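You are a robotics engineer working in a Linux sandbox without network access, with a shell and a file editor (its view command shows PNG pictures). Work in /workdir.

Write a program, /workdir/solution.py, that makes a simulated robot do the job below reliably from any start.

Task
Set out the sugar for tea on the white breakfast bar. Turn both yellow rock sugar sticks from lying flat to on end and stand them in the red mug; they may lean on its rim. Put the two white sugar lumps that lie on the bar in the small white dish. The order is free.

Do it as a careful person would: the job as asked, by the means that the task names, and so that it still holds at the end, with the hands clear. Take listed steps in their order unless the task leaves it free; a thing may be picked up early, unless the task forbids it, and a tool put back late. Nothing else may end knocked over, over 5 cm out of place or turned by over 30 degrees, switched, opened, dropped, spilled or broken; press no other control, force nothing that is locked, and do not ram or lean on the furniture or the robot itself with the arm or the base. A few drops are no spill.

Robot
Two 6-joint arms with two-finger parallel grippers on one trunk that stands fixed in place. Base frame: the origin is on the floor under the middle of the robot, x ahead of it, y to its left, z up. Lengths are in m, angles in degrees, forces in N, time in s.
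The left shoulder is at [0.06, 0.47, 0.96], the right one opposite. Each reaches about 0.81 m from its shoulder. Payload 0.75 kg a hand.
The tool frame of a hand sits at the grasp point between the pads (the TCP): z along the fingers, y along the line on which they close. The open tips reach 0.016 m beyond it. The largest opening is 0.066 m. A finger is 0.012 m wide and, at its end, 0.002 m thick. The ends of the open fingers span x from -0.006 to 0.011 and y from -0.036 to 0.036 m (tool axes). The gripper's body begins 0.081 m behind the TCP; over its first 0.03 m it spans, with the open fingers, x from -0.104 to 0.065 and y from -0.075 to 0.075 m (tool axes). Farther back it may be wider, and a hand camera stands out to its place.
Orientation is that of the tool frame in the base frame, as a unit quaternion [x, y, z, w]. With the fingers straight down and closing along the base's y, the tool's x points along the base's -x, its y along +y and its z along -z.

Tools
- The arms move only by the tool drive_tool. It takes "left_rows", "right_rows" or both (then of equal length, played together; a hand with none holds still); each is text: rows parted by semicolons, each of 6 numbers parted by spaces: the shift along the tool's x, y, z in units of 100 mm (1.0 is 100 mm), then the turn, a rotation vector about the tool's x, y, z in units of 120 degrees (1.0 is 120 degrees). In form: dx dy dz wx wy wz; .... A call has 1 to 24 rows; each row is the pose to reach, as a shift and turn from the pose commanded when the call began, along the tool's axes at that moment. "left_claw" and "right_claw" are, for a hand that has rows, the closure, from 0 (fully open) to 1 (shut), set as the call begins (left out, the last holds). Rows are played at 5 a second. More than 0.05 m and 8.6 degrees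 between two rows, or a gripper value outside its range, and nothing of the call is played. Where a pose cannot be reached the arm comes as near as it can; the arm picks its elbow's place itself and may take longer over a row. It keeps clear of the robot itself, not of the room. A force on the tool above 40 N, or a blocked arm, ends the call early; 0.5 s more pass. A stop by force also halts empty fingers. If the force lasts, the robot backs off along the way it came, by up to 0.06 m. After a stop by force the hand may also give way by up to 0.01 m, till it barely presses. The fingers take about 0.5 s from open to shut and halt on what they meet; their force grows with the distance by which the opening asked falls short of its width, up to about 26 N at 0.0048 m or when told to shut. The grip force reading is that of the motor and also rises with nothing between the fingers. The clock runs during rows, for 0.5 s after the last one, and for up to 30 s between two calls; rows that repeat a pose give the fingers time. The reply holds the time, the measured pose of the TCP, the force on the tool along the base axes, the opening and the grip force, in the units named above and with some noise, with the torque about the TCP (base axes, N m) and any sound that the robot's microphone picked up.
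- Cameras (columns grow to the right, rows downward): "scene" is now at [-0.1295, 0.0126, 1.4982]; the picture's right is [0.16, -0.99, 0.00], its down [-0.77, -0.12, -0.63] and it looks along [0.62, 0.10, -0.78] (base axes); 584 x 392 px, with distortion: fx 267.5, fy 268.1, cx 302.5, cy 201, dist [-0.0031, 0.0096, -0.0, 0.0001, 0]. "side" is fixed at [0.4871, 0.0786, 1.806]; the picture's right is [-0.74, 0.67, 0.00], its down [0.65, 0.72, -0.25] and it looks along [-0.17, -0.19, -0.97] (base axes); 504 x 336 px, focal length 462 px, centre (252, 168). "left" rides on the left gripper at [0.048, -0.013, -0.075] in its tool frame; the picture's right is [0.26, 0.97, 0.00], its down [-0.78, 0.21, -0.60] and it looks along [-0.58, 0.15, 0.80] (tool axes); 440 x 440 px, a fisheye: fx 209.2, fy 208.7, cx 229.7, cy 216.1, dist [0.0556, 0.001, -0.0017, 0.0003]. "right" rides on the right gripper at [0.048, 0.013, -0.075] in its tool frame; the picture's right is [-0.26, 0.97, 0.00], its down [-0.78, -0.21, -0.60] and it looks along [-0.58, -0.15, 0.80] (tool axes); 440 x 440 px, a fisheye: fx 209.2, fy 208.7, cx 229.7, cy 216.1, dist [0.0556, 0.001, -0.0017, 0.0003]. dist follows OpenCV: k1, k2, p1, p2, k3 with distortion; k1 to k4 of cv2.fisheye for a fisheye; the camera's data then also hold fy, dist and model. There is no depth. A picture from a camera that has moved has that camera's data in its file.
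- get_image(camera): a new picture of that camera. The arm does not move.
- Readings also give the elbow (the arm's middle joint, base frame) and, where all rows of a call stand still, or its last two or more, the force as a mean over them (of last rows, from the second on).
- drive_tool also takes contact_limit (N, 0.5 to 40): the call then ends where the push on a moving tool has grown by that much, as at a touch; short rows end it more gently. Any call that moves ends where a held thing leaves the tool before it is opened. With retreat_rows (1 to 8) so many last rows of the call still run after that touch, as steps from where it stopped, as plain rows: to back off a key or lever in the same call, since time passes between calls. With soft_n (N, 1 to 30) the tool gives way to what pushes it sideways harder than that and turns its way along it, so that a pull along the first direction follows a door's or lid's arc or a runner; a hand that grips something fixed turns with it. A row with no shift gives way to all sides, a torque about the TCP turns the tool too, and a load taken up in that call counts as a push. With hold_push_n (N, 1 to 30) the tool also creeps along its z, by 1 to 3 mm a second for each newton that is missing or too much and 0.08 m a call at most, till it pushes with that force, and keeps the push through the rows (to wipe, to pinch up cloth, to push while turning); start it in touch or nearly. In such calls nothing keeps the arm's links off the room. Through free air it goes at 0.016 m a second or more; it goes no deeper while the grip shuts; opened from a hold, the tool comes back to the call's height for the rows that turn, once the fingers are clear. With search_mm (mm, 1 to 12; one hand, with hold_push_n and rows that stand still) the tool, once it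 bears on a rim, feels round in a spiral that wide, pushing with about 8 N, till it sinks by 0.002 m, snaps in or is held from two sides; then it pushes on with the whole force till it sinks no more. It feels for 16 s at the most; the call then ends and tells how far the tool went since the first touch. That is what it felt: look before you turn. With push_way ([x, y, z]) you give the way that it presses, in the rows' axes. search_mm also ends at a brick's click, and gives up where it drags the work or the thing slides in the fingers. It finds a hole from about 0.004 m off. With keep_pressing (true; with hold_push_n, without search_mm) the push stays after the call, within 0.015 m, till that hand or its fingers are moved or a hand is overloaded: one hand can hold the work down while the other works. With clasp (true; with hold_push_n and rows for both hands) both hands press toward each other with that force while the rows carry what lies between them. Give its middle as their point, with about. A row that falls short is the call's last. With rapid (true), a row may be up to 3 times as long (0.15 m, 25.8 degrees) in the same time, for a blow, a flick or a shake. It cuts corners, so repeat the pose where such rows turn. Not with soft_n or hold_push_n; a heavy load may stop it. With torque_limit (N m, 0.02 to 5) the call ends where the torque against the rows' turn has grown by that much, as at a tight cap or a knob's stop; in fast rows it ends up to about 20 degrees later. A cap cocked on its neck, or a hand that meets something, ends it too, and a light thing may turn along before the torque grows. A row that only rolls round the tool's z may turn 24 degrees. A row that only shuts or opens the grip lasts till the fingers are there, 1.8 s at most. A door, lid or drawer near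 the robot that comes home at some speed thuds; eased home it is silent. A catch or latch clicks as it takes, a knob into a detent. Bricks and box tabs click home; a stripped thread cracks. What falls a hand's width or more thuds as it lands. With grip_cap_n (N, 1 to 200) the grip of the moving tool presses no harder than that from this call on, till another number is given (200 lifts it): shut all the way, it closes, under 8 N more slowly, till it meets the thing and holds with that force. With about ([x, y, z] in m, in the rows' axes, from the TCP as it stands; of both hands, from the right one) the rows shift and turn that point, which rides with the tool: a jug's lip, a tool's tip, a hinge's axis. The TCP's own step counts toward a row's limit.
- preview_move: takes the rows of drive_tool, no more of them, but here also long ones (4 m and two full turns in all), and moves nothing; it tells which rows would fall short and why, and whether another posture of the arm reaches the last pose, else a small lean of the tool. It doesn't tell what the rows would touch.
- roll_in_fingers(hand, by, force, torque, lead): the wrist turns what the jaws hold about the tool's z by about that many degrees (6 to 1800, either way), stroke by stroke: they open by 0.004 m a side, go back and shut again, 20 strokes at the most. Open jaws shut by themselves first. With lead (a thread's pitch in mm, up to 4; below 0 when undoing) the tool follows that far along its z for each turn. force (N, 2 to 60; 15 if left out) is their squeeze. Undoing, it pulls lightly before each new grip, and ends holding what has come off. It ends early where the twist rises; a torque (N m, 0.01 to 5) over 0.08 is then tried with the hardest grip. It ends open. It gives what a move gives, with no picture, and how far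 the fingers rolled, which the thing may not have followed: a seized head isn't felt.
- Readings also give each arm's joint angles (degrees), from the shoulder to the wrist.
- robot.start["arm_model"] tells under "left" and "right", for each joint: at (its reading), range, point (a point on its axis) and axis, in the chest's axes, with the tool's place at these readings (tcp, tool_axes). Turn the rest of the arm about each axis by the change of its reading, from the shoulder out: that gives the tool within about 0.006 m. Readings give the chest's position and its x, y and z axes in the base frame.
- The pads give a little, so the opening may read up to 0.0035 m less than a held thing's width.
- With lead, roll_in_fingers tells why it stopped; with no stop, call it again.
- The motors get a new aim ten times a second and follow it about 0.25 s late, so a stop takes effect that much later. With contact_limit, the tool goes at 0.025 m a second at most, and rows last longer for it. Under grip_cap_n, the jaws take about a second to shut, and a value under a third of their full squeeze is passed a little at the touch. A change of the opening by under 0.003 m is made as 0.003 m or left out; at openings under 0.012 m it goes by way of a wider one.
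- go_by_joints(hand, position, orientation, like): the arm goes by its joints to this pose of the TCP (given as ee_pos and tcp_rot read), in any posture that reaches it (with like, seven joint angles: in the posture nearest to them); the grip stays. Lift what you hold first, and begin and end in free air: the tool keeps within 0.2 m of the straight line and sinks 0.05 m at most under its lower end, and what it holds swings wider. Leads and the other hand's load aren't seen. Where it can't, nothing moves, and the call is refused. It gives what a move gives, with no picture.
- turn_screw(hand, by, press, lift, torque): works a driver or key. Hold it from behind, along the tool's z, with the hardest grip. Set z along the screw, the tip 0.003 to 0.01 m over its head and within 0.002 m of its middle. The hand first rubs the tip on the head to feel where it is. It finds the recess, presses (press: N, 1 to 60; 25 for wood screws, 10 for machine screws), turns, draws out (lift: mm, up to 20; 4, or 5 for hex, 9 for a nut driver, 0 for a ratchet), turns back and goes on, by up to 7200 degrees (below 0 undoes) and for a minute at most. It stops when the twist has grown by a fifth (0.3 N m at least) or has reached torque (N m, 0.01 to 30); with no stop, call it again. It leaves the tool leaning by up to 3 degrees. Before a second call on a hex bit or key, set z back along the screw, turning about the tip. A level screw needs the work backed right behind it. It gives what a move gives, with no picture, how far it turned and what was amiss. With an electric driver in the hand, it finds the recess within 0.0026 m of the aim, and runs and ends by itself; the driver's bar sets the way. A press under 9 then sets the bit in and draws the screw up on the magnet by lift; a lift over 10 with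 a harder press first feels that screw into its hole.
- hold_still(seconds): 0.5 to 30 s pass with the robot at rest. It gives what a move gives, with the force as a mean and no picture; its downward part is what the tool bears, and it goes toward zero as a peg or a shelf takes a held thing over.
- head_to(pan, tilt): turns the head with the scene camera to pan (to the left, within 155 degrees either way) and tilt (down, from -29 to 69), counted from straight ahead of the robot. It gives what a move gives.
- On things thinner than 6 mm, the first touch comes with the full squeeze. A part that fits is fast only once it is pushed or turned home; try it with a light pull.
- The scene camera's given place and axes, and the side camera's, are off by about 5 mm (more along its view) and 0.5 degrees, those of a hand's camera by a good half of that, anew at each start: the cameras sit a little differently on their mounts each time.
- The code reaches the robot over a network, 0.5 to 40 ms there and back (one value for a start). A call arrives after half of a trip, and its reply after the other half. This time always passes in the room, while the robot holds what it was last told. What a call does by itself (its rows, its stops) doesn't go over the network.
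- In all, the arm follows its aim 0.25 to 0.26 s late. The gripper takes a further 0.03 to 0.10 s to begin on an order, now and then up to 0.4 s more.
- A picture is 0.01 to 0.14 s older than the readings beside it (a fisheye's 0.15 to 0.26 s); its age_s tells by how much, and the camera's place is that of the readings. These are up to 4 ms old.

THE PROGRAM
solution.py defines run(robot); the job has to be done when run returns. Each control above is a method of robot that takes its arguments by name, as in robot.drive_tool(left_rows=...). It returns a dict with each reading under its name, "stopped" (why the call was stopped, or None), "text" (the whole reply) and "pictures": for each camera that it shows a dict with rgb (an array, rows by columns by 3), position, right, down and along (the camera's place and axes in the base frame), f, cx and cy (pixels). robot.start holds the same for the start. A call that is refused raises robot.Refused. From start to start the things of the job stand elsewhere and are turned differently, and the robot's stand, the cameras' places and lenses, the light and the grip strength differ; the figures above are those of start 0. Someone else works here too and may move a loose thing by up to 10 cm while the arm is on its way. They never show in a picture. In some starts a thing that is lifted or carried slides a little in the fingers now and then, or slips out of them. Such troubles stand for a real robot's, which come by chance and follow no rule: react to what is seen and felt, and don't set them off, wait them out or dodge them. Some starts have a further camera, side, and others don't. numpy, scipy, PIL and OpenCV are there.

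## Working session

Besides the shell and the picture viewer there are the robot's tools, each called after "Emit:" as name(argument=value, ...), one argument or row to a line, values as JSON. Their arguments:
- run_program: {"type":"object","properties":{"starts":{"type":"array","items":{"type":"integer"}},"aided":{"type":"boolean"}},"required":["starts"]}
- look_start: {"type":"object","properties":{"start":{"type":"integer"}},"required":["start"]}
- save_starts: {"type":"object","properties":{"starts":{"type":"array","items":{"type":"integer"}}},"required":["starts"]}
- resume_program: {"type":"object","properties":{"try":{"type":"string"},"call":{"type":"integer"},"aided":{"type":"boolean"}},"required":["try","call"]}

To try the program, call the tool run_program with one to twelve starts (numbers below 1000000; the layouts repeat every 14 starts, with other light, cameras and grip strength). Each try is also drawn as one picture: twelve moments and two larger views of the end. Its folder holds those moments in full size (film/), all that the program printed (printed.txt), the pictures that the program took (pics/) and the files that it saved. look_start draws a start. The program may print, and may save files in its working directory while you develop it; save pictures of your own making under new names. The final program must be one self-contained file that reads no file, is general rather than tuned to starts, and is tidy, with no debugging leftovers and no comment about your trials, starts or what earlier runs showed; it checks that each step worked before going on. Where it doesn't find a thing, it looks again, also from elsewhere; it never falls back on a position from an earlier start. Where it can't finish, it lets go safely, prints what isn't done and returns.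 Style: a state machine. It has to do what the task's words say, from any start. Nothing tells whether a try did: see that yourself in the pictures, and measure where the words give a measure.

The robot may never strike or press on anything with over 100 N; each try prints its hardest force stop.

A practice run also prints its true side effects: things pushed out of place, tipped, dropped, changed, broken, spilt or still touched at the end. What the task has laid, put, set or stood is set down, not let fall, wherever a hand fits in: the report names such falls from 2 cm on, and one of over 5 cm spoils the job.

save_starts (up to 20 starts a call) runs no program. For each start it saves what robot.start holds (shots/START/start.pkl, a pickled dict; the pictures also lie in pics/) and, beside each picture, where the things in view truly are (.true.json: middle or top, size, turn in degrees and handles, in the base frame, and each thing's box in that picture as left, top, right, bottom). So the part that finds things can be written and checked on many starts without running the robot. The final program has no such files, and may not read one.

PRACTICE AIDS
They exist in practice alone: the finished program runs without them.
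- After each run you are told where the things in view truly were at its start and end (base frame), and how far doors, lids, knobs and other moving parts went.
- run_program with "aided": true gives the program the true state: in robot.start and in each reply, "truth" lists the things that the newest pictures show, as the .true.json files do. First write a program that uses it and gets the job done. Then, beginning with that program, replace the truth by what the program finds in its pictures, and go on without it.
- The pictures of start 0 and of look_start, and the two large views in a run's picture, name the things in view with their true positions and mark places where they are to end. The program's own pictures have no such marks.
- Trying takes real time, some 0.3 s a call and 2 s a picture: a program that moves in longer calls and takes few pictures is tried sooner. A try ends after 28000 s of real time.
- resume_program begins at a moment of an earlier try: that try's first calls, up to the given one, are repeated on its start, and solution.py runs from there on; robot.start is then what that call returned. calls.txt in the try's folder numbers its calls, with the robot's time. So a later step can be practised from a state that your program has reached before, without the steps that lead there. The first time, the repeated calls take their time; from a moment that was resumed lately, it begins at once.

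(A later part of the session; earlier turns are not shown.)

```bash
cd /workdir && cat src/f_job.py dev/wrap.py dev/build.sh dev/load.py
```

```text
# ---------------------------------------------------------------- the job

PARK = np.array([0.25, 0.5, 1.15])
HEAD_POSES = [(0, 45), (-25, 50), (25, 50)]
GRIP_FORCE = {"lump": 15, "stick": 200}
STEP, BLOCKED = 0.013, 0.006  # a step of a descent, and the lag that shows a touch
MAX_FAILURES, MAX_SEARCHES, MAX_STEPS = 8, 3, 250


class Job:
    """The state machine: each state is a method that returns the next one, or None at the end.

    begin -> survey -> choose -> inspect -> grasp -> carry -> set_down -> confirm -> survey ...
    survey leads to search while a thing is missing, and choose to review when nothing is left
    to do. A halted move, a failed check or a dead end leads to recover.
    """

    def __init__(self, robot):
        start = robot.start
        self.robot, self.troubles = robot, (Halted, NoWay, ValueError, robot.Refused)
        self.world = World({hand: Chain(start["arm_model"][hand], start["chest position"]) for hand in HANDS})
        self.planners = [Planner(self.world, Arm(robot, self.world, hand)) for hand in HANDS]
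        self.planner = self.piece = self.vessel = self.stroke = self.hold = self.escape = None
        self.vain_searches, self.calibrated, self.unchecked = 0, set(), []

    @property
    def arm(self):
        return self.planner.arm

    def run(self):
        state = self.begin
        for _ in range(MAX_STEPS):
            try:
                state = state()
            except self.troubles as trouble:
                print(f"{state.__name__}: {trouble}")
                state = self.recover
            if state is None:
                break
        self.finish()

    # ------------------------------------------------------------ looking

    def take_view(self, head=False):
        view = View(self.robot.get_image(camera="scene")["pictures"]["scene"]) if head else self.arm.picture()
        self.world.set_camera(view, self.world.x)
        return view

    def look_from(self, posture, opening=MAX_OPENING):
        """Go to a posture and add the hand's picture to the map; returns it, the things seen and those moved."""
        self.travel(posture, opening)
        view = self.take_view()
        return view, *self.world.observe(view)

    def look_past_load(self):
        """Check the load in the hand's and the head's picture, and add both to the map."""
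        world, views = self.world, [self.take_view(), self.take_view(head=True)]
        self.check_hold()
        if self.piece.kind == "stick":
            self.hold.refit(views, self.arm.pose)
        for view in views:
            view.held = np.any([view.silhouette(part, 2) for part in self.hold.body(self.arm.pose)], 0)
        seen, moved = world.observe(views[0])
        if self.vessel is world.mug and self.vessel in seen:
            standing = world.contents(views[0], self.vessel)
            if len(standing) == len(world.placed("stick", "home")):
                world.fill(self.vessel, standing)
        return views[0], seen, moved + world.observe(views[1])[1]

    def check_hold(self):
        if not self.hold.matches(self.arm.opening):
            self.lose_piece()
            raise Halted(f"the {self.piece.kind} has slipped")

    def lose_piece(self):
        self.world.put(self.piece, self.hold.frame(self.arm.pose)[0])
        self.hold, self.piece.place = None, "lost"

    # ------------------------------------------------------------ moving

    def travel(self, goal, opening=MAX_OPENING, rest=2):
        """Go to a posture by a free path; an empty hand takes this opening on the way."""
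        if self.hold:
            self.arm.follow(self.planner.route(goal, self.hold.width, self.hold), EASY, rest=rest)
        else:
            self.arm.follow(self.planner.route(goal, max(opening, self.arm.opening)), BRISK, opening, rest)

    def descend(self, stroke):
        """Go down a stroke in short steps, and stop where the tool falls behind as at a touch."""
        start = self.escape = stroke.pos + stroke.entry
        for share in np.linspace(0, 1, 2 + int(norm(stroke.entry) / STEP))[1:]:
            goal = start - share * stroke.entry
            self.arm.glide(goal, stroke.axes, SLOW)
            if (self.arm.pose[0] - goal)[2] > BLOCKED:
                raise Halted("something is in the way")
        self.arm.settle(stroke.pos, stroke.axes)

    def withdraw(self, stroke):
        self.arm.glide(stroke.pos + stroke.exit, stroke.axes, EASY)
        self.escape = None

    def park(self, planner):
        """Take an empty hand off the bar and out of the head camera's view."""
        arm = planner.arm
        goal = arm.chain.joints(PARK * [1, np.sign(arm.chain.shoulder[1]), 1], tool_axes(0, 20 * DEG))
        goal[5] = np.clip(arm.posture[5], -70 * DEG, 70 * DEG)
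        if norm(arm.pose[0] - arm.chain.pose(goal)[0]) > 0.04:
            self.planner = planner
            arm.follow(planner.route(goal, arm.opening), BRISK, rest=0)

    def use(self, planner):
        for other in self.planners:
            if other is not planner:
                self.park(other)
        self.planner = planner

    def nearest(self, point):
        return min(self.planners, key=lambda planner: norm((planner.chain.shoulder - point)[:2]))

    # ------------------------------------------------------------ planning

    def plan_relay(self, planner, piece):
        """A function that finds, for a hold, where to lay the piece so that one more move takes it home."""
        world = self.world
        x, y, yaws = grid(*(WORK_CENTRE[:, None] + np.arange(-WORK_HALF, WORK_HALF, 0.04)),
                          np.arange(0, 360, 30 if piece.kind == "lump" else 20) * DEG)
        places = at_height(np.stack([x, y], -1), world.bar_z + MIDDLE_HEIGHT[piece.kind])
        room = world.margin_on_bar(carried(places, rot(2, yaws), PIECE_BALLS[piece.kind][:, :3])).min(1)
        places, yaws = places[room > 0.05], yaws[room > 0.05]
        onward = np.min([other.ease(piece, places, yaws) for other in self.planners], 0).clip(max=40)
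        return lambda hold: planner.put_on_bar(hold, places, yaws, onward + 6 * norm(places - world.foot(piece)))

    def plan_grasp(self, piece, planners):
        """The best planner and grasp for a piece: straight home if that is easy, else by way of the bar."""
        options = [(planner, planner.pick(piece, planner.put_in_vessel)) for planner in planners]
        if not any(grasp and grasp.cost < RELAY_COST + 3 for _, grasp in options):
            options += [(planner, planner.pick(piece, self.plan_relay(planner, piece), True)) for planner in planners]
        return min((option for option in options if option[1]), key=lambda option: option[1].cost, default=None)

    def replan_grasp(self):
        option = self.plan_grasp(self.piece, [self.planner])
        if option is None:
            raise NoWay(f"no grasp for the {self.piece.kind}")
        self.stroke = option[1]

    def replan_put(self, near=None):
        """Plan the way into the vessel or, failing that, onto the bar."""
        final = self.stroke.final and self.vessel.place == "bar" and self.piece.failures < MAX_FAILURES
        put = final and self.planner.put_in_vessel(self.hold, near)
        put = put or self.plan_relay(self.planner, self.piece)(self.hold)
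        if not put:
            raise NoWay(f"no place for the {self.piece.kind}")
        self.stroke = put

    # ------------------------------------------------------------ states

    def begin(self):
        """Take both hands out of the way, and find the bar with the head."""
        self.use(None)
        for pan, tilt in HEAD_POSES:
            self.robot.head_to(pan=pan, tilt=tilt)
            self.world.outline = find_bar(self.take_view(head=True), WORK_CENTRE, WORK_HALF + 0.1, self.world.bar_z)
            if self.world.outline is not None:
                return self.survey
        return None

    def survey(self):
        """Map the bar from the head."""
        self.use(None)
        self.world.observe(self.take_view(head=True))
        return self.search if self.world.placed(place="lost") and self.vain_searches < MAX_SEARCHES else self.choose

    def search(self):
        """Look for what is missing with the hand cameras, first where it was last, each time from other places."""
        world = self.world
        spots = WORK_CENTRE + np.stack(grid(*[np.arange(-WORK_HALF, WORK_HALF, 0.16)] * 2), -1)
        spots = at_height(spots + 0.055 * self.vain_searches, world.bar_z)
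        spots = [spot for spot in spots if world.margin_on_bar(spot) > -0.02
                 and norm(spot - self.nearest(spot).chain.shoulder) < 0.85]
        self.vain_searches += 1
        while spots and world.placed(place="lost"):
            spots.sort(key=lambda spot: norm(spot - world.foot(world.placed(place="lost")[0])))
            spot = spots.pop(0)
            self.use(self.nearest(spot))
            with suppress(NoWay):
                self.look_from(self.planner.vantage(circle(spot, 0.08), self.planner.facing(spot)))
        missing = [world.vessel(piece) for piece in world.pieces if piece.place == "lost"]
        self.unchecked += [v for v in world.placed() if v in missing and v not in self.unchecked]
        if not world.placed(place="lost"):
            self.vain_searches -= 1
            return self.choose
        return self.review if self.unchecked else self.survey

    def choose(self):
        """Take the easiest piece next; lumps go first, while nothing stands in the mug."""
        world, options = self.world, []
        for piece in sorted(world.pieces, key=lambda piece: piece.failures):
            if piece.place == world.vessel(piece).place == "bar" and piece.failures < MAX_FAILURES:
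                option = self.plan_grasp(piece, self.planners)
                if option:
                    options.append((option[1].cost + 2 * piece.failures + 8 * (piece.kind == "stick"), piece, *option))
                    if options[-1][0] < 5 + 8 * (piece.kind == "stick") * (not world.placed("lump")):
                        break
        if not options:
            return self.review if self.unchecked else None
        _, self.piece, planner, self.stroke = min(options, key=lambda option: option[0])
        self.vessel = world.vessel(self.piece)
        self.use(planner)
        return self.inspect

    def inspect(self):
        """See the piece from above; an arm's first turn also takes in the vessel, to learn its errors."""
        world, planner, piece = self.world, self.planner, self.piece
        near, tried = planner.chain.joints(self.stroke.pos, self.stroke.axes), []
        if planner not in self.calibrated:
            self.calibrated.add(planner)
            view, _, _ = self.look_from(planner.vantage(world.marks(self.vessel), planner.facing(world.foot(self.vessel))))
            tried.append(view.pos)
        for _ in range(2):
            view, seen, _ = self.look_from(planner.vantage(world.marks(piece), near, tried=tried))
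            if piece in seen:
                return self.grasp
            tried.append(view.pos)
        piece.place = "lost"
        world.ghosts.append((piece.kind, world.xy(piece)))
        raise NoWay(f"the {piece.kind} is not where it was")

    def grasp(self):
        """Take a last look from close by, go down, shut the jaws, lift, and check the load."""
        world, piece = self.world, self.piece
        self.replan_grasp()
        view, seen, moved = self.look_from(self.planner.close_view(self.stroke, world.marks(piece)), self.stroke.opening)
        if piece in moved or (piece not in seen and world.in_view(view, piece)):
            piece.failures += 1
            return self.inspect if piece.failures < MAX_FAILURES else self.survey
        self.stroke = self.planner.follow_piece(self.stroke)
        if moved or not self.stroke:
            self.replan_grasp()
        grasp = self.stroke
        self.travel(self.planner.top_of(grasp), grasp.opening)
        self.descend(grasp)
        self.arm.grip(0, grip_cap_n=GRIP_FORCE[piece.kind])
        if not grasp.hold.matches(self.arm.opening):
            self.arm.grip(grasp.opening)
            raise Halted(f"the jaws missed the {piece.kind}")
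        self.hold, piece.place = grasp.hold, "hand"
        self.withdraw(grasp)
        self.look_past_load()
        return self.carry

    def carry(self):
        """Bring the piece to where the hand's camera sees the vessel, and plan the set-down on that."""
        world, vessel, tried = self.world, self.vessel, []
        self.replan_put()
        while self.stroke.final:
            self.travel(self.planner.vantage(world.marks(vessel), self.planner.top_of(self.stroke), self.hold, tried))
            view, seen, moved = self.look_past_load()
            tried.append(view.pos)
            sure = vessel in seen and vessel not in moved
            if not sure and len(tried) == 4:
                vessel.place = "lost"
                self.piece.failures += 1
            self.replan_put(self.arm.posture)
            if sure:
                break
        return self.set_down

    def set_down(self):
        """Look once more from the top, lower the piece till it all but touches, let go and draw back."""
        world, piece, put = self.world, self.piece, self.stroke
        self.travel(self.planner.top_of(put))
        foot, middle = world.foot(self.vessel), self.hold.pos
        moved = self.look_past_load()[2]
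        if (moved or norm(self.hold.pos - middle) > 0.004) and piece.failures < MAX_FAILURES:
            piece.failures += 1
            return self.carry
        if put.final:
            put.pos = put.pos + world.foot(self.vessel) - foot
        self.descend(put)
        self.check_hold()
        if put.final and self.vessel is world.mug and not world.mug_stands(self.take_view()):
            raise Halted("the mug is not around the stick")
        pos, axes = self.hold.frame(self.arm.pose)
        self.arm.grip(put.opening)
        self.hold = None
        if put.final:
            world.bring_home(piece, pos, axes)
            self.unchecked = [vessel for vessel in world.placed() if vessel in map(world.vessel, world.placed(place="home"))]
        else:
            world.put(piece, pos, bearing(axes[:, 0]), 0.004)
        self.withdraw(put)
        return self.confirm if put.final else self.survey

    def confirm(self):
        """Count what the vessel holds, from up to three sides."""
        world, vessel, planner = self.world, self.vessel, self.planner
        expected = sum(world.vessel(piece) is vessel and piece.place != "bar" for piece in world.pieces)
        self.unchecked.remove(vessel)
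        found, tried = [], []
        while len(tried) < 3 and len(found) < expected:
            view, seen, _ = self.look_from(planner.vantage(world.marks(vessel), planner.facing(world.foot(vessel)), tried=tried))
            tried.append(view.pos)
            if vessel in seen:
                found = max(found, world.contents(view, vessel), key=len)
        world.fill(vessel, found)
        return self.survey

    def review(self):
        """Turn to a vessel that has not been looked into since the last piece was moved."""
        self.piece, self.vessel = None, self.unchecked[0]
        self.use(self.nearest(self.world.foot(self.vessel)))
        return self.confirm

    def recover(self):
        """Back out upward; then go on with the piece if it is still held, else look the bar over."""
        if self.piece:
            self.piece.failures += 1
        if self.hold and not self.hold.matches(self.arm.opening):
            self.lose_piece()
        if self.planner:
            pos, axes = self.arm.pose
            goal, self.escape = pos + UP * 0.02 * (not self.hold) if self.escape is None else self.escape, None
            with suppress(*self.troubles):
                self.arm.glide(goal, axes, EASY)
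        if self.hold and self.piece.failures > MAX_FAILURES + 1:
            self.let_down()
        return self.carry if self.hold else self.begin if self.world.outline is None else self.survey

    # ------------------------------------------------------------ the end

    def let_down(self):
        """Lower what the hand holds just where it is, till it touches, and let go."""
        pos, axes = self.arm.pose
        rise = UP * max(self.planner.clearance(self.arm.posture, self.hold.width, self.hold)[1], 0)
        stroke = Stroke(0, pos - rise, axes, rise, rise, self.hold.width + 0.014, self.hold)
        with suppress(*self.troubles):
            self.descend(stroke)
        self.lose_piece()
        with suppress(*self.troubles):
            self.arm.grip(stroke.opening)
            self.withdraw(stroke)

    def finish(self):
        if self.hold:
            self.let_down()
        for planner in self.planners:
            with suppress(*self.troubles):
                self.park(planner)
        left = [piece for piece in self.world.pieces if piece.place != "home"]
        for piece in left:
            print(f"Not done: a {piece.kind} was not seen in the {self.world.vessel(piece).kind}.")
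        if not left:
            print("Done: both sticks stand in the mug and both lumps lie in the dish.")


def run(robot):
    Job(robot).run()


# ---- development only
import pickle as _pickle, time as _time, traceback as _tb, copy as _copy
np.set_printoptions(precision=1, suppress=True, linewidth=220)
class _Spy:
    def __init__(s, robot):
        s._r = robot; s.start = robot.start; s.Refused = robot.Refused; s.log = [('start', {}, dict(robot.start))]; s.n = 0; s.t = 0; s.state = None
    def __getattr__(s, name):
        f = getattr(s._r, name)
        def call(**k):
            s.n += 1
            r = f(**k); s.log.append((name, k, r)); s.t = r.get('time', s.t)
            if r.get('stopped'): print('   !! call', s.n, name, 'STOPPED', r['stopped'], '|', r['text'][:200].replace('\n', ' / '))
            if 'short' in r.get('text', ''): print('   !! call', s.n, [l for l in r['text'].split('\n') if 'short' in l])
            return r
        return call
def _trace(cls, name, before=None, after=None):
    f = getattr(cls, name)
    def g(self, *a, **k):
        t0 = _time.process_time(); c = before(self, *a, **k) if before else None
        r = f(self, *a, **k)
        if after: after(self, r, c, _time.process_time() - t0, *a, **k)
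        return r
    g.__name__ = name; setattr(cls, name, g)
def _enter(name):
    def f(job):
        SPY.state = name; SPY.job = job
        if name not in ('survey', 'choose', 'carry', 'grasp', 'set_down', 'begin'): print('[%d t=%.0f] %s' % (SPY.n, SPY.t, name), job.planner.arm.hand if job.planner else '', job.world.things.index(job.piece) if job.piece else '')
    return f
for _n in 'begin survey search choose inspect grasp carry set_down confirm review recover let_down'.split():
    if hasattr(Job, _n): _trace(Job, _n, _enter(_n))
def _obs(W, r, c, dt, v):
    if v.hand or r[1]: print(' %d %s %s' % (SPY.n, SPY.state[:4], (v.hand or 'head')[0]), ''.join(t.kind[0] if t in r[0] else '?' if t.place == 'bar' and W.in_view(v, t) else '-' if t.place == 'bar' else t.place[0].upper() for t in W.things),
          '%.1f' % (norm(v.pos - c) * 1000), [(t.kind, (W.xy(t) * 1000).round().astype(int).tolist()) for t in r[1]] or '')
_trace(World, 'observe', lambda W, v: v.pos.copy(), _obs)
_trace(Hold, 'refit', lambda h, *a: (h.pos, h.axes), lambda h, r, c, dt, *a: norm(h.pos - c[0]) > 1e-6 and print('   refit', (h.pos - c[0]) * 1000, '%.0f' % (turn_between(c[1], h.axes)[1] / DEG)))
_trace(World, 'contents', None, lambda W, r, c, dt, v, t: print('   holds', [(np.ravel(x[::2, :2] if x.ndim > 1 else x[:2]) * 1000).round().astype(int).tolist() for x in r]))
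LAG = []
_trace(Arm, 'glide', None, lambda a, r, c, dt, pos, axes, pace: LAG.append((a.pose[0] - pos) * 1000))
def _tv(job, v, c, dt, head=False):
    SPY.log.append(('note', dict(n=SPY.n, state=SPY.state, hand=job.planner.arm.hand if job.planner else None, pose=job.planner and job.arm.pose, cam=(v.pos, v.axes), x=job.world.x.copy(),
        things=[(t.place, t.rest) for t in job.world.things], piece=job.piece and job.world.things.index(job.piece), hold=job.hold and (job.hold.pos, job.hold.axes, job.hold.width)), None))
_trace(Job, 'take_view', None, _tv)
def _desc(job, r, c, dt, st, *a):
    print(' %d down c%.1f %s tilt %.0f left %s lag %s side %.0f' % (SPY.n, st.cost, '' if st.final else 'RELAY', np.arccos(-st.axes[2, 2]) / DEG, (job.arm.pose[0] - st.pos) * 1000, np.array(LAG)[:, 2].round().astype(int), norm(np.array(LAG)[:, :2]).max()))
    job.take_view()
_trace(Job, 'descend', lambda *a: LAG.clear(), _desc)
_trace(Job, 'plan_grasp', None, lambda job, r, c, dt, piece, pl: len(pl) > 1 and print(' plan', job.world.things.index(piece), r and (r[0].arm.hand, round(float(r[1].cost), 1), r[1].final), '%.1fs' % dt))
_run = run
def run(robot):
    global SPY
    SPY = _Spy(robot)
    try: _run(SPY)
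    except Exception: print(_tb.format_exc())
    finally:
        _pickle.dump(SPY.log, open('log.pkl', 'wb')); W = SPY.job.world
        print('t', SPY.t)
#!/bin/sh
cd /workdir
if [ "$1" = final ]; then cat src/[a-y]_*.py > solution.py; else cat src/[a-y]_*.py dev/wrap.py > solution.py; fi
python3 -c "import ast;ast.parse(open('solution.py').read())" && wc -l solution.py
import glob,sys,pickle,json,os,time
for f in sorted(glob.glob('/workdir/src/[a-y]_*.py')): exec(compile(open(f).read(),f,'exec'))
sys.path.insert(0,'/workdir/dev'); from mont import mont
np.set_printoptions(precision=1,suppress=True,linewidth=220)
```

```bash
cd /workdir && sed -n 175,215p src/b_vision.py; cat dev/t_plan2.py dev/t_conf.py; ls dev runs
```

```text
        a, b, c = (fall[np.arange(len(k)), k + d] for d in (-1, 0, 1))
        offset = ticks[k + w] + pitch * np.clip((a - c) / np.minimum(2 * (a - 2 * b + c), -1e-9), -1, 1)
        return points + normals * offset[:, None], (b > floor) & (b >= a) & (b >= c) & (a > 0) & (c > 0)


@dataclass
class Sighting:
    """One thing found in one picture. Rays are in the camera's own axes."""
    kind: str
    score: float
    xy: np.ndarray
    grain: float
    centre: np.ndarray
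    outline: np.ndarray
    yaw: float = 0.0
    end: np.ndarray = None
    sure: bool = True


def fit_ring(top, image, centre, radius, floor):
    """Middle, radius and edge points of a nearly round outline."""
    angles = np.arange(48) * np.pi / 24
    x = np.r_[centre, radius, 0, 0]

    def radii(x, angle):
        return x[2] + x[3] * np.cos(2 * angle) + x[4] * np.sin(2 * angle)

    def misfit(x, points):
        off = points - x[:2]
        return np.r_[(norm(off) - radii(x, bearing(off))) / (0.6 * top.grain),
                     x[3:] / 0.001, (x[2] - radius) / 0.003]

    for reach in (0.005, 0.003):
        guess = x[:2] + unit(angles) * radii(x, angles)[:, None]
        points, real = top.edges(image, guess, unit(angles), reach + top.grain, floor)
        points = points[real]
        if len(points) < 12:
            return None
        x = least_squares(misfit, x, loss="cauchy", x_scale=0.001, args=(points,)).x
    return x[:2], x[2], points[np.abs(misfit(x, points)[:-3]) < 2]

__name__='x'; exec(open('/workdir/dev/t_plan.py').read())
for d in sys.argv[1:]:
    W,P=setup(d); J=Job.__new__(Job); J.world=W; J.planners=list(P.values()); print('start',d,'mug',W.xy(W.mug)*100,'dish',W.xy(W.dish)*100)
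    for piece in W.pieces:
      for rep in range(3):
        t0=time.time(); o=J.plan_grasp(piece,J.planners)
        if not o: print('  ',piece.kind,W.xy(piece)*100,round(W.yaw(piece)/DEG),'NONE'); piece.place='lost'; break
        pl,g=o; t1=time.time()-t0; J.planner=pl; J.piece=piece; J.stroke=g; J.hold=g.hold; piece.place='hand'; J.replan_put(); put=J.stroke
        print('  ',piece.kind,W.xy(piece)*100,round(W.yaw(piece)/DEG),pl.arm.hand,g.final,'cost %.1f (put %.1f)'%(g.cost,put.cost),'pick',desc(pl,g),'| put',desc(pl,put),'%.1fs'%t1)
        if not put.final:
            W.put(piece,put.pos+put.axes@g.hold.pos,bearing(put.axes@g.hold.axes[:,0])); continue
        piece.place='home'; foot=W.foot(W.vessel(piece))
        if piece.kind=='lump': piece.rest=at_height(put.pos+put.axes@g.hold.pos-foot,.0115)
        else: e=put.pos+put.axes@g.hold.points(STICK_LINE)[0]-foot; piece.rest=e+np.outer([0,SUGAR_LENGTH,STICK_LENGTH],UP)
        break
sys_argv=__import__('sys').argv
src=open('/workdir/dev/dataset.py').read().split("if __name__")[0]; exec(src)
from PIL import Image
crops=[]
for d in sys.argv[1:]:
    prev=None
    for W,v,k,nxt,truth,way,arms in views_of(d):
        if v.hand and (k['state']=='confirm' and prev=='confirm' or os.environ.get('ALL')):
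          W.x=nxt['x'].copy(); W.set_camera(v,W.x)
          for t in ([W.dish,W.mug] if os.environ.get('ALL') else [W.dish if k['piece']<4 else W.mug]):
            if t.place!='bar' or not W.in_view(v,t) or v.slant(W.foot(t)+UP*LEVELS[t.kind])>1.15 or k['hold']: continue
            p=W.foot(t)+UP*(0.01 if t is W.dish else 0.09); uv=v.project(p); r=int(0.075/v.grain(p)*(1 if t is W.dish else 0.9))
            im=cv2.getRectSubPix(v.raw,(2*r,2*r),tuple(map(float,uv))); im=cv2.resize(im,(200,200),interpolation=cv2.INTER_CUBIC)
            def px(P): return tuple(np.round(((v.project(P)-uv)*100/r+100)*8).astype(int).tolist())
            t0=time.time()
            if t is W.mug:
                F=find_standing(v,W.foot(t)); txt=''
                for f in F:
                    a,b,c=W.foot(t)+f; cv2.line(im,px(b),px(c),(0,0,255),1,cv2.LINE_AA,3); cv2.circle(im,px(b),24,(0,255,255),1,cv2.LINE_AA,3)
                    T=[np.array(e['centre']) for e in truth or [] if kind_of(e)=='stick']; M=[true_xy(e)[0] for e in truth or [] if kind_of(e)=='mug']
                    if T and M: txt+=' %s l%.0f'%((min(T,key=lambda q:norm(q-(a+c)/2))[:2]-M[0]-(f[0]+f[2])[:2]/2).dot(1000).round().astype(int),np.degrees(np.arccos(min(1,(c-a)[2]/STICK_LENGTH))))
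            else:
                F=[s for s in find_lumps(v,W.xy(t),0.02,W.bar_z+DISH_FLOOR,None,False)]; txt=' '.join('%.2f%s'%(s.score,'' if s.sure else '?') for s in F)
                for s in F: cv2.circle(im,px(at_height(s.xy,W.bar_z+DISH_FLOOR+LUMP_HEIGHT)),24,(255,0,0),1,cv2.LINE_AA,3)
            cv2.putText(im,'%s:%d g%.1f s%.1f %.2fs'%(d.split('start')[-1],k['n'],v.grain(p)*1000,v.slant(p),time.time()-t0),(1,10),0,0.4,(0,160,0),1,cv2.LINE_AA)
            cv2.putText(im,txt,(1,195),0,0.4,(0,0,200),1,cv2.LINE_AA); crops.append(im)
        prev=k['state']
crops+=[crops[0]*0]*(-len(crops)%8)
Image.fromarray(np.vstack([np.hstack(crops[i:i+8]) for i in range(0,len(crops),8)])).save('/tmp/m.png')
dev:
base.py
build.sh
cam.py
dataset.py
exp1.py
exp2.py
exp3.py
exp4.py
fit2.py
fitmodel.py
held.py
load.py
mont.py
moves.py
see.py
t_conf.py
t_detect.py
t_heldpics.py
t_hold.py
t_plan.py
t_plan2.py
t_replay.py
t_scene.py
t_world.py
truepose.py
two.sh
view.py
wrap.py

runs:
003_start0
004_start0
004_start10
004_start13
007_start0
008_start10
009_start13
010_start13
011_start0
011_start1
011_start2
011_start3
011_start4
011_start5
012_start3
```

```bash
cd /workdir && cat dev/t_plan.py dev/two.sh dev/dataset.py; sed -i 's/J.piece=piece; J.stroke=g;/J.piece=piece; J.vessel=W.vessel(piece); J.stroke=g;/' dev/t_plan2.py; export OMP_NUM_THREADS=1; time python3 dev/t_plan2.py 0 1 2>&1 | tail -30
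```

```text
exec(open('/workdir/dev/load.py').read())
class Fake:
    def __init__(s,start): s.start=start
def setup(d,jitter=None):
    s=pickle.load(open(f'shots/{d}/start.pkl','rb')); T={}
    for c in ('scene','side','left','right'):
        for t in json.load(open(f'shots/{d}/pics/000_{c}.true.json'))['things']:
            if 'centre' in t: T[tuple(t['centre'])]=t
    W=World({h:Chain(s['arm_model'][h],s['chest position']) for h in HANDS})
    W.outline=find_bar(View(s['pictures']['side']),WORK_CENTRE,0.5,.895)
    for t in T.values():
        k=t['name'].split()[-1]; p=np.array(t['centre'][:2]); y=t['yaw']*DEG
        if k=='mug': p=p-unit(y)*0.0195
        if k=='stick': p=p+unit(y+np.pi/2)*0.0385; y-=np.pi/2
        W.put(W.placed(k,'lost')[0],p,y)
        if k=='mug': W.handle_doubt=(np.abs(wrap(HANDLE_WAYS-y))>12*DEG)*1.0
    P={h:Planner(W,Arm(Fake(s),W,h)) for h in HANDS}
    return W,P
def desc(pl,st):
    z=st.axes[:,2]; q=pl.chain.joints(st.pos,st.axes)
    return 'tilt %2.0f q %s'%(np.arccos(-z[2])/DEG,(q/DEG).round().astype(int).tolist())
if __name__=='__main__':
  for d in sys.argv[1:]:
    W,P=setup(d); print('start',d,'mug',W.xy(W.mug)*100,'dish',W.xy(W.dish)*100)
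    for piece in W.pieces:
        t0=time.time(); opts=[]
        for h,pl in P.items():
            def sequel(hold):
                piece.place='hand'; r=pl.put_in_vessel(hold); piece.place='bar'; return r
            g=pl.pick(piece,sequel)
            if g: opts.append((g.cost,h,g))
        if not opts: print('  ',piece.kind,W.xy(piece)*100,round(W.yaw(piece)/DEG),'NONE'); piece.place='lost'; continue
        c,h,g=min(opts,key=lambda o:o[0]); pl=P[h]; piece.place='hand'; put=pl.put_in_vessel(g.hold)
        print('  ',piece.kind,W.xy(piece)*100,round(W.yaw(piece)/DEG),h,'cost %.1f (put %.1f)'%(c,put.cost),'pick',desc(pl,g),'| put',desc(pl,put),'%.1fs'%(time.time()-t0))
        piece.place='home'; foot=W.foot(W.vessel(piece))
        if piece.kind=='lump': piece.rest=put.pos+put.axes@g.hold.pos-foot
        else: e=put.pos+put.axes@g.hold.points(STICK_LINE)[0]-foot; piece.rest=e+np.outer([0,SUGAR_LENGTH,STICK_LENGTH],UP)
#!/bin/sh
# usage: two.sh script  runs...   (splits the runs over two processes; pictures stacked in /tmp/m.png)
s=$1; shift; n=$#; h=$(( (n+1)/2 )); A=""; B=""; i=0
for r in "$@"; do i=$((i+1)); if [ $i -le $h ]; then A="$A $r"; else B="$B $r"; fi; done
rm -f /tmp/a.png /tmp/b.png
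OMP_NUM_THREADS=1 python3 $s /tmp/a.png $A > /tmp/a.txt 2>&1 & OMP_NUM_THREADS=1 python3 $s /tmp/b.png $B > /tmp/b.txt 2>&1; wait
cat /tmp/a.txt /tmp/b.txt
python3 -c "
from PIL import Image; import numpy as np, os
L=[np.array(Image.open(f)) for f in ('/tmp/a.png','/tmp/b.png') if os.path.exists(f)]
if L: Image.fromarray(np.vstack(L)).save('/tmp/m.png')"
exec(open('/workdir/dev/load.py').read())
def kind_of(e):
    n=e['name']
    return 'stick' if 'stick' in n else 'lump' if 'lump' in n else 'dish' if 'dish' in n else 'mug' if n=='mug' and 'top' in e else None
def true_xy(e):
    p=np.array(e.get('centre',e.get('top')),float)
    if kind_of(e)=='stick': return p[:2]+unit(np.radians(e['yaw']+90))*0.0385, np.radians(e['yaw']-90)
    return p[:2],np.radians(e['yaw'])
def views_of(d):
    log=pickle.load(open(d+'/log.pkl','rb')); start=log[0][2]
    W=World({h:Chain(start['arm_model'][h],start['chest position']) for h in HANDS})
    class R: pass
    R.start=start
    arms={h:Arm(R,W,h) for h in HANDS}; way={h:np.zeros(6) for h in HANDS}
    notes=[i for i,e in enumerate(log) if e[0]=='note']
    for i in notes:
        o=log[i][1]['x']
        if len(o)==63:
            def conv(h,own):
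                c=W.models[h]; q=log[i][1].get('q')
                return np.r_[own[:6]+own[10:16],np.zeros(5)]
            log[i][1]['x']=np.r_[conv('left',o[:16]),conv('right',o[19:35]),o[16:19]@arms['left'].mount[1],0,0,0,o[35:38]@arms['right'].mount[1],0,0,0,o[38:]]
    for i,(name,k,r) in enumerate(log):
        if name=='note':
            cam=log[i-1][1]['camera']; pic=log[i-1][2]['pictures'][cam]
            later=[j for j in notes if j>i]
            a=arms.get(cam)
            v=View(pic,cam,a.read,a.read_pose,a.opening) if a else View(pic)
            for t,(pl,rest) in zip(W.things,k['things']): t.place,t.rest=pl,rest
            W.x=k['x'].copy(); W.set_camera(v,W.x); k['T']=log[i-1][2].get('truth')
            yield W,v,k,(log[later[0]][1] if later else k),log[i-1][2].get('truth'),(way[cam].copy() if a else None),arms
        elif name not in('start','get_image'):
            for h,a in arms.items():
                old=a.read; a.take(r); way[h]=np.where(np.abs(a.read-old)>0.5*DEG,np.sign(a.read-old),way[h])
if __name__=='__main__':
  out=[]
  for d in sys.argv[2:]:
    for W,v,k,nxt,truth,way,arms in views_of(d):
        if v.hand is None: continue
        W.x=nxt['x'].copy(); W.set_camera(v,W.x)
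        if k['hold']:
            kind='lump' if k['piece']<4 else 'stick'
            v.held=v.silhouette(carried(*k['pose'],carried(*k['hold'][:2],SUGAR_BOX[kind]*[1.1,1.3,1.3])),2)
        S=[]
        for e in truth:
            kind=kind_of(e)
            if not kind or (kind in('stick','lump') and (e['centre'][2]>0.9035)): continue
            xy,yaw=true_xy(e)
            if kind in('stick','lump') and k['hold'] and norm(xy-(k['pose'][0]+k['pose'][1]@k['hold'][0])[:2])<0.02: continue
            if not v.resolves(kind,at_height(xy,W.bar_z+LEVELS[kind])): continue
            f=[s for s in W.detect(v,kind,xy,0.02) if norm(s.xy-xy)<0.018]
            if f: S.append((kind,xy,yaw,f[0]))
        cam=locate_camera(v,*v.mount,v.opening) if v.opening>0.064 else None
        out.append(dict(run=d,n=k['n'],hand=v.hand,q=v.posture,way=way,mount=v.mount,cam=cam,chain=W.models[v.hand].__dict__,S=[(a,b,c,s.__dict__) for a,b,c,s in S],held=k['hold'] is not None))
    print(d,len(out),sum(len(o['S']) for o in out),flush=True)
  pickle.dump(out,open(sys.argv[1],'wb'))
start 0 mug [ 48.7 -23.9] dish [49.1  9.1]
   lump [40.5 -7.8] 27 left True cost 1.2 (put 0.2) pick tilt 30 q [57, 43, 56, 4, 51, -8] | put tilt 20 q [41, 36, 65, 0, 59, 0] 0.6s
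   lump [39.5  2.3] 10 left True cost 0.2 (put 0.1) pick tilt 10 q [52, 38, 61, 5, 72, -30] | put tilt 10 q [41, 38, 60, 0, 72, 0] 1.4s
   stick [ 42.2 -16. ] -180 right True cost 1.6 (put 1.3) pick tilt 30 q [59, 10, 113, -36, 47, -98] | put tilt 60 q [12, 6, 112, 76, 40, -99] 3.8s
   stick [ 39.8 -11.5] -1 right True cost 5.6 (put 4.1) pick tilt  5 q [40, 45, 48, 3, 90, 40] | put tilt 85 q [55, 19, 113, -96, 76, 132] 2.1s
start 1 mug [ 67.5 -13.2] dish [69.7  8.7]
   lump [45.3 14.1] 79 left True cost 5.0 (put 4.5) pick tilt 20 q [44, 23, 88, -14, 53, 40] | put tilt 55 q [31, 58, 38, 0, 30, 0] 0.7s
   lump [47.5  6. ] 172 left True cost 6.3 (put 5.7) pick tilt 20 q [49, 39, 61, -14, 65, 45] | put tilt 50 q [31, 52, 46, 0, 33, 0] 1.2s
   stick [ 53.5 -13.1] -178 right True cost 1.7 (put 1.3) pick tilt 30 q [48, 24, 91, -29, 47, -117] | put tilt 60 q [33, 41, 56, -36, 29, 42] 3.0s
   stick [46.6 -2.5] 4 right False cost 12.8 (put 11.2) pick tilt 20 q [53, 46, 49, -16, 72, 52] | put tilt 20 q [57, 37, 65, -20, 81, 100] 8.8s
   stick [40. -8.] -40 right True cost 3.9 (put 3.7) pick tilt 30 q [30, 45, 54, 28, 92, 68] | put tilt 60 q [35, 36, 65, -43, 27, 50] 4.0s
real	0m32.334s
user	0m30.030s
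sys	0m1.805s
```

```bash
cd /workdir && export OMP_NUM_THREADS=1; (python3 dev/t_plan2.py 2 3 4 5 6 7 > /tmp/a.txt 2>&1 &  python3 dev/t_plan2.py 8 9 10 11 12 13 > /tmp/b.txt 2>&1; wait); cat /tmp/a.txt /tmp/b.txt | cut -c1-170
```

```text
start 2 mug [ 62.3 -14.5] dish [58.3  4.8]
   lump [ 52.8 -14. ] -124 right True cost 3.9 (put 3.4) pick tilt 20 q [32, 34, 70, 9, 58, -27] | put tilt 55 q [45, 55, 43, 0, 27, 0] 0.7s
   lump [39.  11.5] 122 left True cost 2.3 (put 2.2) pick tilt 10 q [46, 23, 87, 2, 60, -13] | put tilt 35 q [46, 48, 47, -24, 58, 44] 1.3s
   stick [ 47.8 -19.4] 81 right True cost 3.5 (put 1.7) pick tilt  0 q [39, 44, 49, 0, 86, -42] | put tilt 90 q [48, 50, 60, -98, 70, 111] 1.6s
   stick [ 41.7 -11.5] -196 right True cost 4.0 (put 3.7) pick tilt 35 q [67, 24, 93, -39, 64, -79] | put tilt 55 q [23, 27, 77, 39, 29, -48] 8.1s
start 3 mug [ 59.4 -22. ] dish [57.3  4.8]
   lump [43.9  7.3] -174 left True cost 0.9 (put 0.7) pick tilt 10 q [44, 37, 63, 7, 72, -42] | put tilt 35 q [39, 47, 49, 0, 49, 0] 0.5s
   lump [46.   0.5] -82 left True cost 1.7 (put 1.0) pick tilt 20 q [45, 46, 48, 13, 70, -39] | put tilt 30 q [39, 44, 53, 0, 53, 0] 1.0s
   stick [ 46.9 -26.5] 69 right True cost 7.4 (put 1.6) pick tilt 10 q [36, 47, 46, -7, 95, -43] | put tilt 80 q [10, 23, 96, 105, 46, -121] 0.6s
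   stick [ 38.5 -15.5] -82 right True cost 4.0 (put 3.8) pick tilt 30 q [22, 12, 110, 36, 56, 84] | put tilt 60 q [39, 20, 91, -68, 40, 88] 7.0s
start 4 mug [ 59.5 -33. ] dish [ 52.6 -13.3]
   lump [ 27.1 -10.9] 41 right True cost 0.3 (put 0.3) pick tilt  0 q [60, 17, 96, 0, 67, 19] | put tilt 20 q [36, 36, 65, 0, 59, 0] 0.9s
   lump [30.4 -2. ] -9 right True cost 0.1 (put 0.1) pick tilt  0 q [62, 35, 66, 0, 79, -19] | put tilt 10 q [36, 38, 60, 0, 72, 0] 1.3s
   stick [ 38.6 -26. ] -16 right True cost 3.4 (put 1.7) pick tilt  0 q [26, 20, 91, 0, 69, 42] | put tilt 90 q [37, 33, 92, -101, 75, 127] 1.6s
   stick [ 31.6 -18.2] 88 right True cost 3.8 (put 3.8) pick tilt 25 q [60, 37, 67, -12, 98, -28] | put tilt 65 q [-1, 14, 104, 83, 41, -105] 8.7s
start 5 mug [ 46.9 -30.4] dish [57.5 -8.4]
   lump [36.7 -2.7] 175 right True cost 0.6 (put 0.5) pick tilt 10 q [53, 34, 68, 6, 69, -33] | put tilt 30 q [37, 45, 51, 0, 54, 0] 0.9s
   lump [35.5 -9.8] -44 right True cost 1.2 (put 1.1) pick tilt 10 q [52, 21, 90, -1, 59, 7] | put tilt 30 q [37, 38, 62, 0, 49, 0] 1.0s
   stick [ 44.3 -20.8] -196 right True cost 1.6 (put 1.3) pick tilt 30 q [56, 12, 109, -36, 54, -88] | put tilt 60 q [4, -2, 122, 77, 41, -103] 3.1s
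   stick [ 28.2 -18.6] -87 right True cost 4.0 (put 3.8) pick tilt 30 q [25, -8, 135, 39, 48, 87] | put tilt 60 q [42, -5, 126, -78, 42, 104] 7.3s
start 6 mug [ 52.3 -33.4] dish [47.  -0.4]
   lump [ 37.8 -17.5] 141 right True cost 0.6 (put 0.5) pick tilt 10 q [42, 14, 101, 2, 55, -10] | put tilt 30 q [49, 39, 62, 0, 49, 0] 0.5s
   lump [38.7 -0.8] -1 right True cost 0.5 (put 0.2) pick tilt 10 q [58, 43, 52, -9, 80, 60] | put tilt 20 q [49, 41, 56, 0, 63, 0] 0.9s
   stick [ 31.9 -25.6] -25 right True cost 3.4 (put 1.7) pick tilt  0 q [30, 9, 108, 0, 63, 55] | put tilt 90 q [-9, 24, 109, 100, 80, -134] 1.8s
   stick [43.7 -8.5] -26 right True cost 8.0 (put 4.2) pick tilt  0 q [39, 49, 41, 0, 90, 65] | put tilt 90 q [43, 22, 112, -99, 81, 135] 2.2s
start 7 mug [ 51. -26.] dish [52.9  1.6]
   lump [41.5 11. ] -163 left True cost 0.8 (put 0.7) pick tilt 10 q [44, 27, 80, 5, 64, -31] | put tilt 35 q [44, 44, 55, 0, 46, 0] 0.7s
   lump [46.5 11.4] -115 left True cost 1.2 (put 1.1) pick tilt 10 q [42, 33, 69, -3, 68, 18] | put tilt 30 q [44, 41, 58, 0, 51, 0] 1.1s
   stick [ 48.7 -17.8] -186 right True cost 1.6 (put 1.3) pick tilt 30 q [51, 16, 104, -34, 48, -103] | put tilt 60 q [39, 7, 111, -76, 38, 98] 3.4s
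   stick [ 50.6 -11.7] 15 right False cost 11.9 (put 11.0) pick tilt 20 q [39, 45, 51, -9, 66, 26] | put tilt 20 q [38, 44, 51, 20, 89, -103] 8.2s
   stick [ 48. -12.] 140 right True cost 4.0 (put 3.8) pick tilt 30 q [58, 43, 57, -30, 85, -78] | put tilt 60 q [42, 4, 115, -76, 40, 100] 7.9s
start 8 mug [ 48.1 -34.6] dish [49.9 -2.5]
   lump [27.2 -7.2] -61 right True cost 0.6 (put 0.5) pick tilt 10 q [64, 17, 95, -7, 59, 38] | put tilt 30 q [45, 40, 60, 0, 50, 0] 0.4s
   lump [ 35.6 -13.8] 39 right True cost 0.3 (put 0.3) pick tilt  0 q [48, 22, 88, 0, 70, 9] | put tilt 20 q [45, 42, 54, 0, 64, 0] 0.8s
   stick [ 37.9 -26.1] 17 right True cost 1.6 (put 1.3) pick tilt 20 q [29, 40, 61, 4, 99, 11] | put tilt 70 q [-4, -1, 126, 95, 47, -120] 1.4s
   stick [ 42.8 -17.6] -180 right True cost 4.1 (put 3.8) pick tilt 30 q [57, 8, 116, -36, 45, -100] | put tilt 60 q [36, -6, 126, -78, 43, 104] 6.7s
start 9 mug [0. 0.] dish [55.  10.1]
   lump [38.   2.8] 40 left True cost 0.6 (put 0.5) pick tilt 10 q [54, 34, 67, -1, 68, 5] | put tilt 30 q [37, 38, 65, 0, 48, 0] 0.9s
   lump [46.3 18.5] -142 left True cost 0.3 (put 0.3) pick tilt  0 q [35, 31, 73, 0, 76, -17] | put tilt 20 q [37, 39, 60, 0, 62, 0] 0.1s
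   stick [ 55.  -27.8] -185 right True cost 1.5 (put 8.2) pick tilt 30 q [33, 12, 109, -30, 38, -121] | put tilt 30 q [30, 12, 110, -26, 35, -131] 1.3s
   stick [ 56. -28.] 180 right True cost 1.6 (put 8.1) pick tilt 30 q [30, 12, 110, -26, 35, -131] | put tilt 30 q [12, 11, 110, 25, 34, 134] 1.2s
   stick [ 56. -28.] -140 right True cost 1.6 (put 8.1) pick tilt 30 q [12, 11, 110, 25, 34, 134] | put tilt 30 q [12, 11, 110, 25, 34, 134] 1.5s
   stick [ 42.  -17.7] -5 right True cost 2.1 (put 8.2) pick tilt 10 q [31, 43, 53, 6, 92, 36] | put tilt 10 q [32, 10, 106, 9, 57, 128] 0.8s
   stick [ 40. -16.] -100 right True cost 1.4 (put 8.1) pick tilt 30 q [24, 6, 118, 37, 44, 100] | put tilt 30 q [24, 6, 118, 36, 45, 100] 1.7s
   stick [ 40. -16.] -100 right True cost 1.4 (put 8.1) pick tilt 30 q [24, 6, 118, 37, 44, 100] | put tilt 30 q [24, 6, 118, 36, 45, 100] 1.5s
start 10 mug [ 51.8 -25.6] dish [61.5 -6.3]
   lump [51.1 -4.8] 71 right True cost 1.7 (put 0.9) pick tilt 20 q [40, 46, 47, 11, 69, -34] | put tilt 45 q [36, 47, 54, 0, 34, 0] 0.5s
   lump [47.7 13.4] 8 left False cost 9.9 (put 9.8) pick tilt  0 q [39, 41, 56, 0, 83, -43] | put tilt  0 q [51, 43, 52, 0, 86, 111] 15.1s
   lump [40.  4.] 60 right True cost 2.1 (put 1.6) pick tilt 20 q [56, 42, 55, 2, 63, -5] | put tilt 35 q [36, 46, 50, 0, 49, 0] 1.4s
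   stick [ 47.8 -16. ] -180 right True cost 1.7 (put 1.3) pick tilt 30 q [52, 15, 106, -34, 46, -107] | put tilt 60 q [10, 9, 108, 75, 40, -97] 3.2s
   stick [41.9 -9.3] -21 right True cost 6.1 (put 4.2) pick tilt  0 q [40, 44, 49, 0, 86, 61] | put tilt 90 q [50, 24, 109, -100, 79, 134] 1.8s
start 11 mug [ 56.3 -34.4] dish [41.5 10.4]
   lump [45.9 -1.6] 130 left True cost 1.1 (put 0.1) pick tilt 20 q [51, 47, 46, 0, 67, 1] | put tilt 10 q [46, 29, 75, 0, 66, 0] 0.2s
   lump [38.8 -1.3] -109 left True cost 0.6 (put 0.1) pick tilt 20 q [60, 39, 61, -14, 65, 46] | put tilt 10 q [46, 24, 83, 0, 63, 0] 0.9s
   stick [ 38.8 -31.9] 78 right True cost 1.4 (put 1.3) pick tilt 30 q [42, 31, 79, -17, 95, -34] | put tilt 60 q [-1, 10, 106, 74, 40, -96] 3.2s
   stick [ 45.8 -15.6] -207 right True cost 4.0 (put 3.8) pick tilt 30 q [59, 26, 87, -33, 68, -82] | put tilt 60 q [30, 8, 109, -75, 40, 98] 6.8s
start 12 mug [63.7 -1.1] dish [58.7 12.7]
   lump [50. 15.] -64 left True cost 0.6 (put 0.5) pick tilt 10 q [34, 35, 66, 5, 70, -31] | put tilt 30 q [33, 41, 58, 0, 51, 0] 0.2s
   lump [38.2 17.5] -106 left True cost 0.4 (put 0.3) pick tilt  0 q [42, 20, 91, 0, 69, 26] | put tilt 20 q [33, 43, 52, 0, 65, 0] 0.2s
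   stick [48.2 -4.9] -185 right True cost 2.1 (put 1.8) pick tilt 25 q [59, 34, 71, -25, 65, -107] | put tilt 70 q [32, 46, 53, 60, 23, -65] 5.2s
   stick [44.1  9.1] -144 left True cost 4.6 (put 4.4) pick tilt 25 q [62, 41, 60, -25, 84, -78] | put tilt 70 q [35, 45, 56, 60, 21, -66] 8.7s
start 13 mug [ 53.8 -28.7] dish [48.6  9.8]
   lump [39.2 10.4] -128 left True cost 0.1 (put 0.1) pick tilt  0 q [48, 31, 73, 0, 76, 10] | put tilt 10 q [41, 42, 52, 0, 76, 0] 0.3s
   lump [45.  -0.7] -59 left True cost 0.6 (put 0.1) pick tilt 20 q [50, 43, 53, 4, 64, -10] | put tilt 10 q [41, 36, 64, 0, 71, 0] 1.3s
   stick [ 43.  -26.6] -248 right True cost 1.4 (put 1.3) pick tilt 30 q [50, 29, 82, -26, 85, -55] | put tilt 60 q [8, 9, 107, 75, 38, -96] 3.4s
   stick [ 40.  -10.6] -6 right True cost 5.8 (put 4.1) pick tilt  5 q [40, 46, 47, 4, 91, 46] | put tilt 85 q [-3, 23, 107, 96, 75, -129] 2.3s
```

```bash
cd /workdir && dev/build.sh && grep -o '"name": "[a-z ]*"' shots/9/pics/*.true.json | sort | uniq -c
```

```text
1984 solution.py
      1 shots/9/pics/000_left.true.json:"name": "ground walnut dish"
      1 shots/9/pics/000_left.true.json:"name": "mug"
      2 shots/9/pics/000_left.true.json:"name": "rock sugar stick"
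      2 shots/9/pics/000_left.true.json:"name": "sugar lump"
      1 shots/9/pics/000_right.true.json:"name": "ground walnut dish"
      1 shots/9/pics/000_right.true.json:"name": "mug"
      2 shots/9/pics/000_right.true.json:"name": "rock sugar stick"
      2 shots/9/pics/000_right.true.json:"name": "sugar lump"
      1 shots/9/pics/000_scene.true.json:"name": "ground walnut dish"
      1 shots/9/pics/000_scene.true.json:"name": "mug"
      2 shots/9/pics/000_scene.true.json:"name": "rock sugar stick"
      2 shots/9/pics/000_scene.true.json:"name": "sugar lump"
      1 shots/9/pics/000_side.true.json:"name": "ground walnut dish"
      1 shots/9/pics/000_side.true.json:"name": "mug"
      2 shots/9/pics/000_side.true.json:"name": "rock sugar stick"
      2 shots/9/pics/000_side.true.json:"name": "sugar lump"
```

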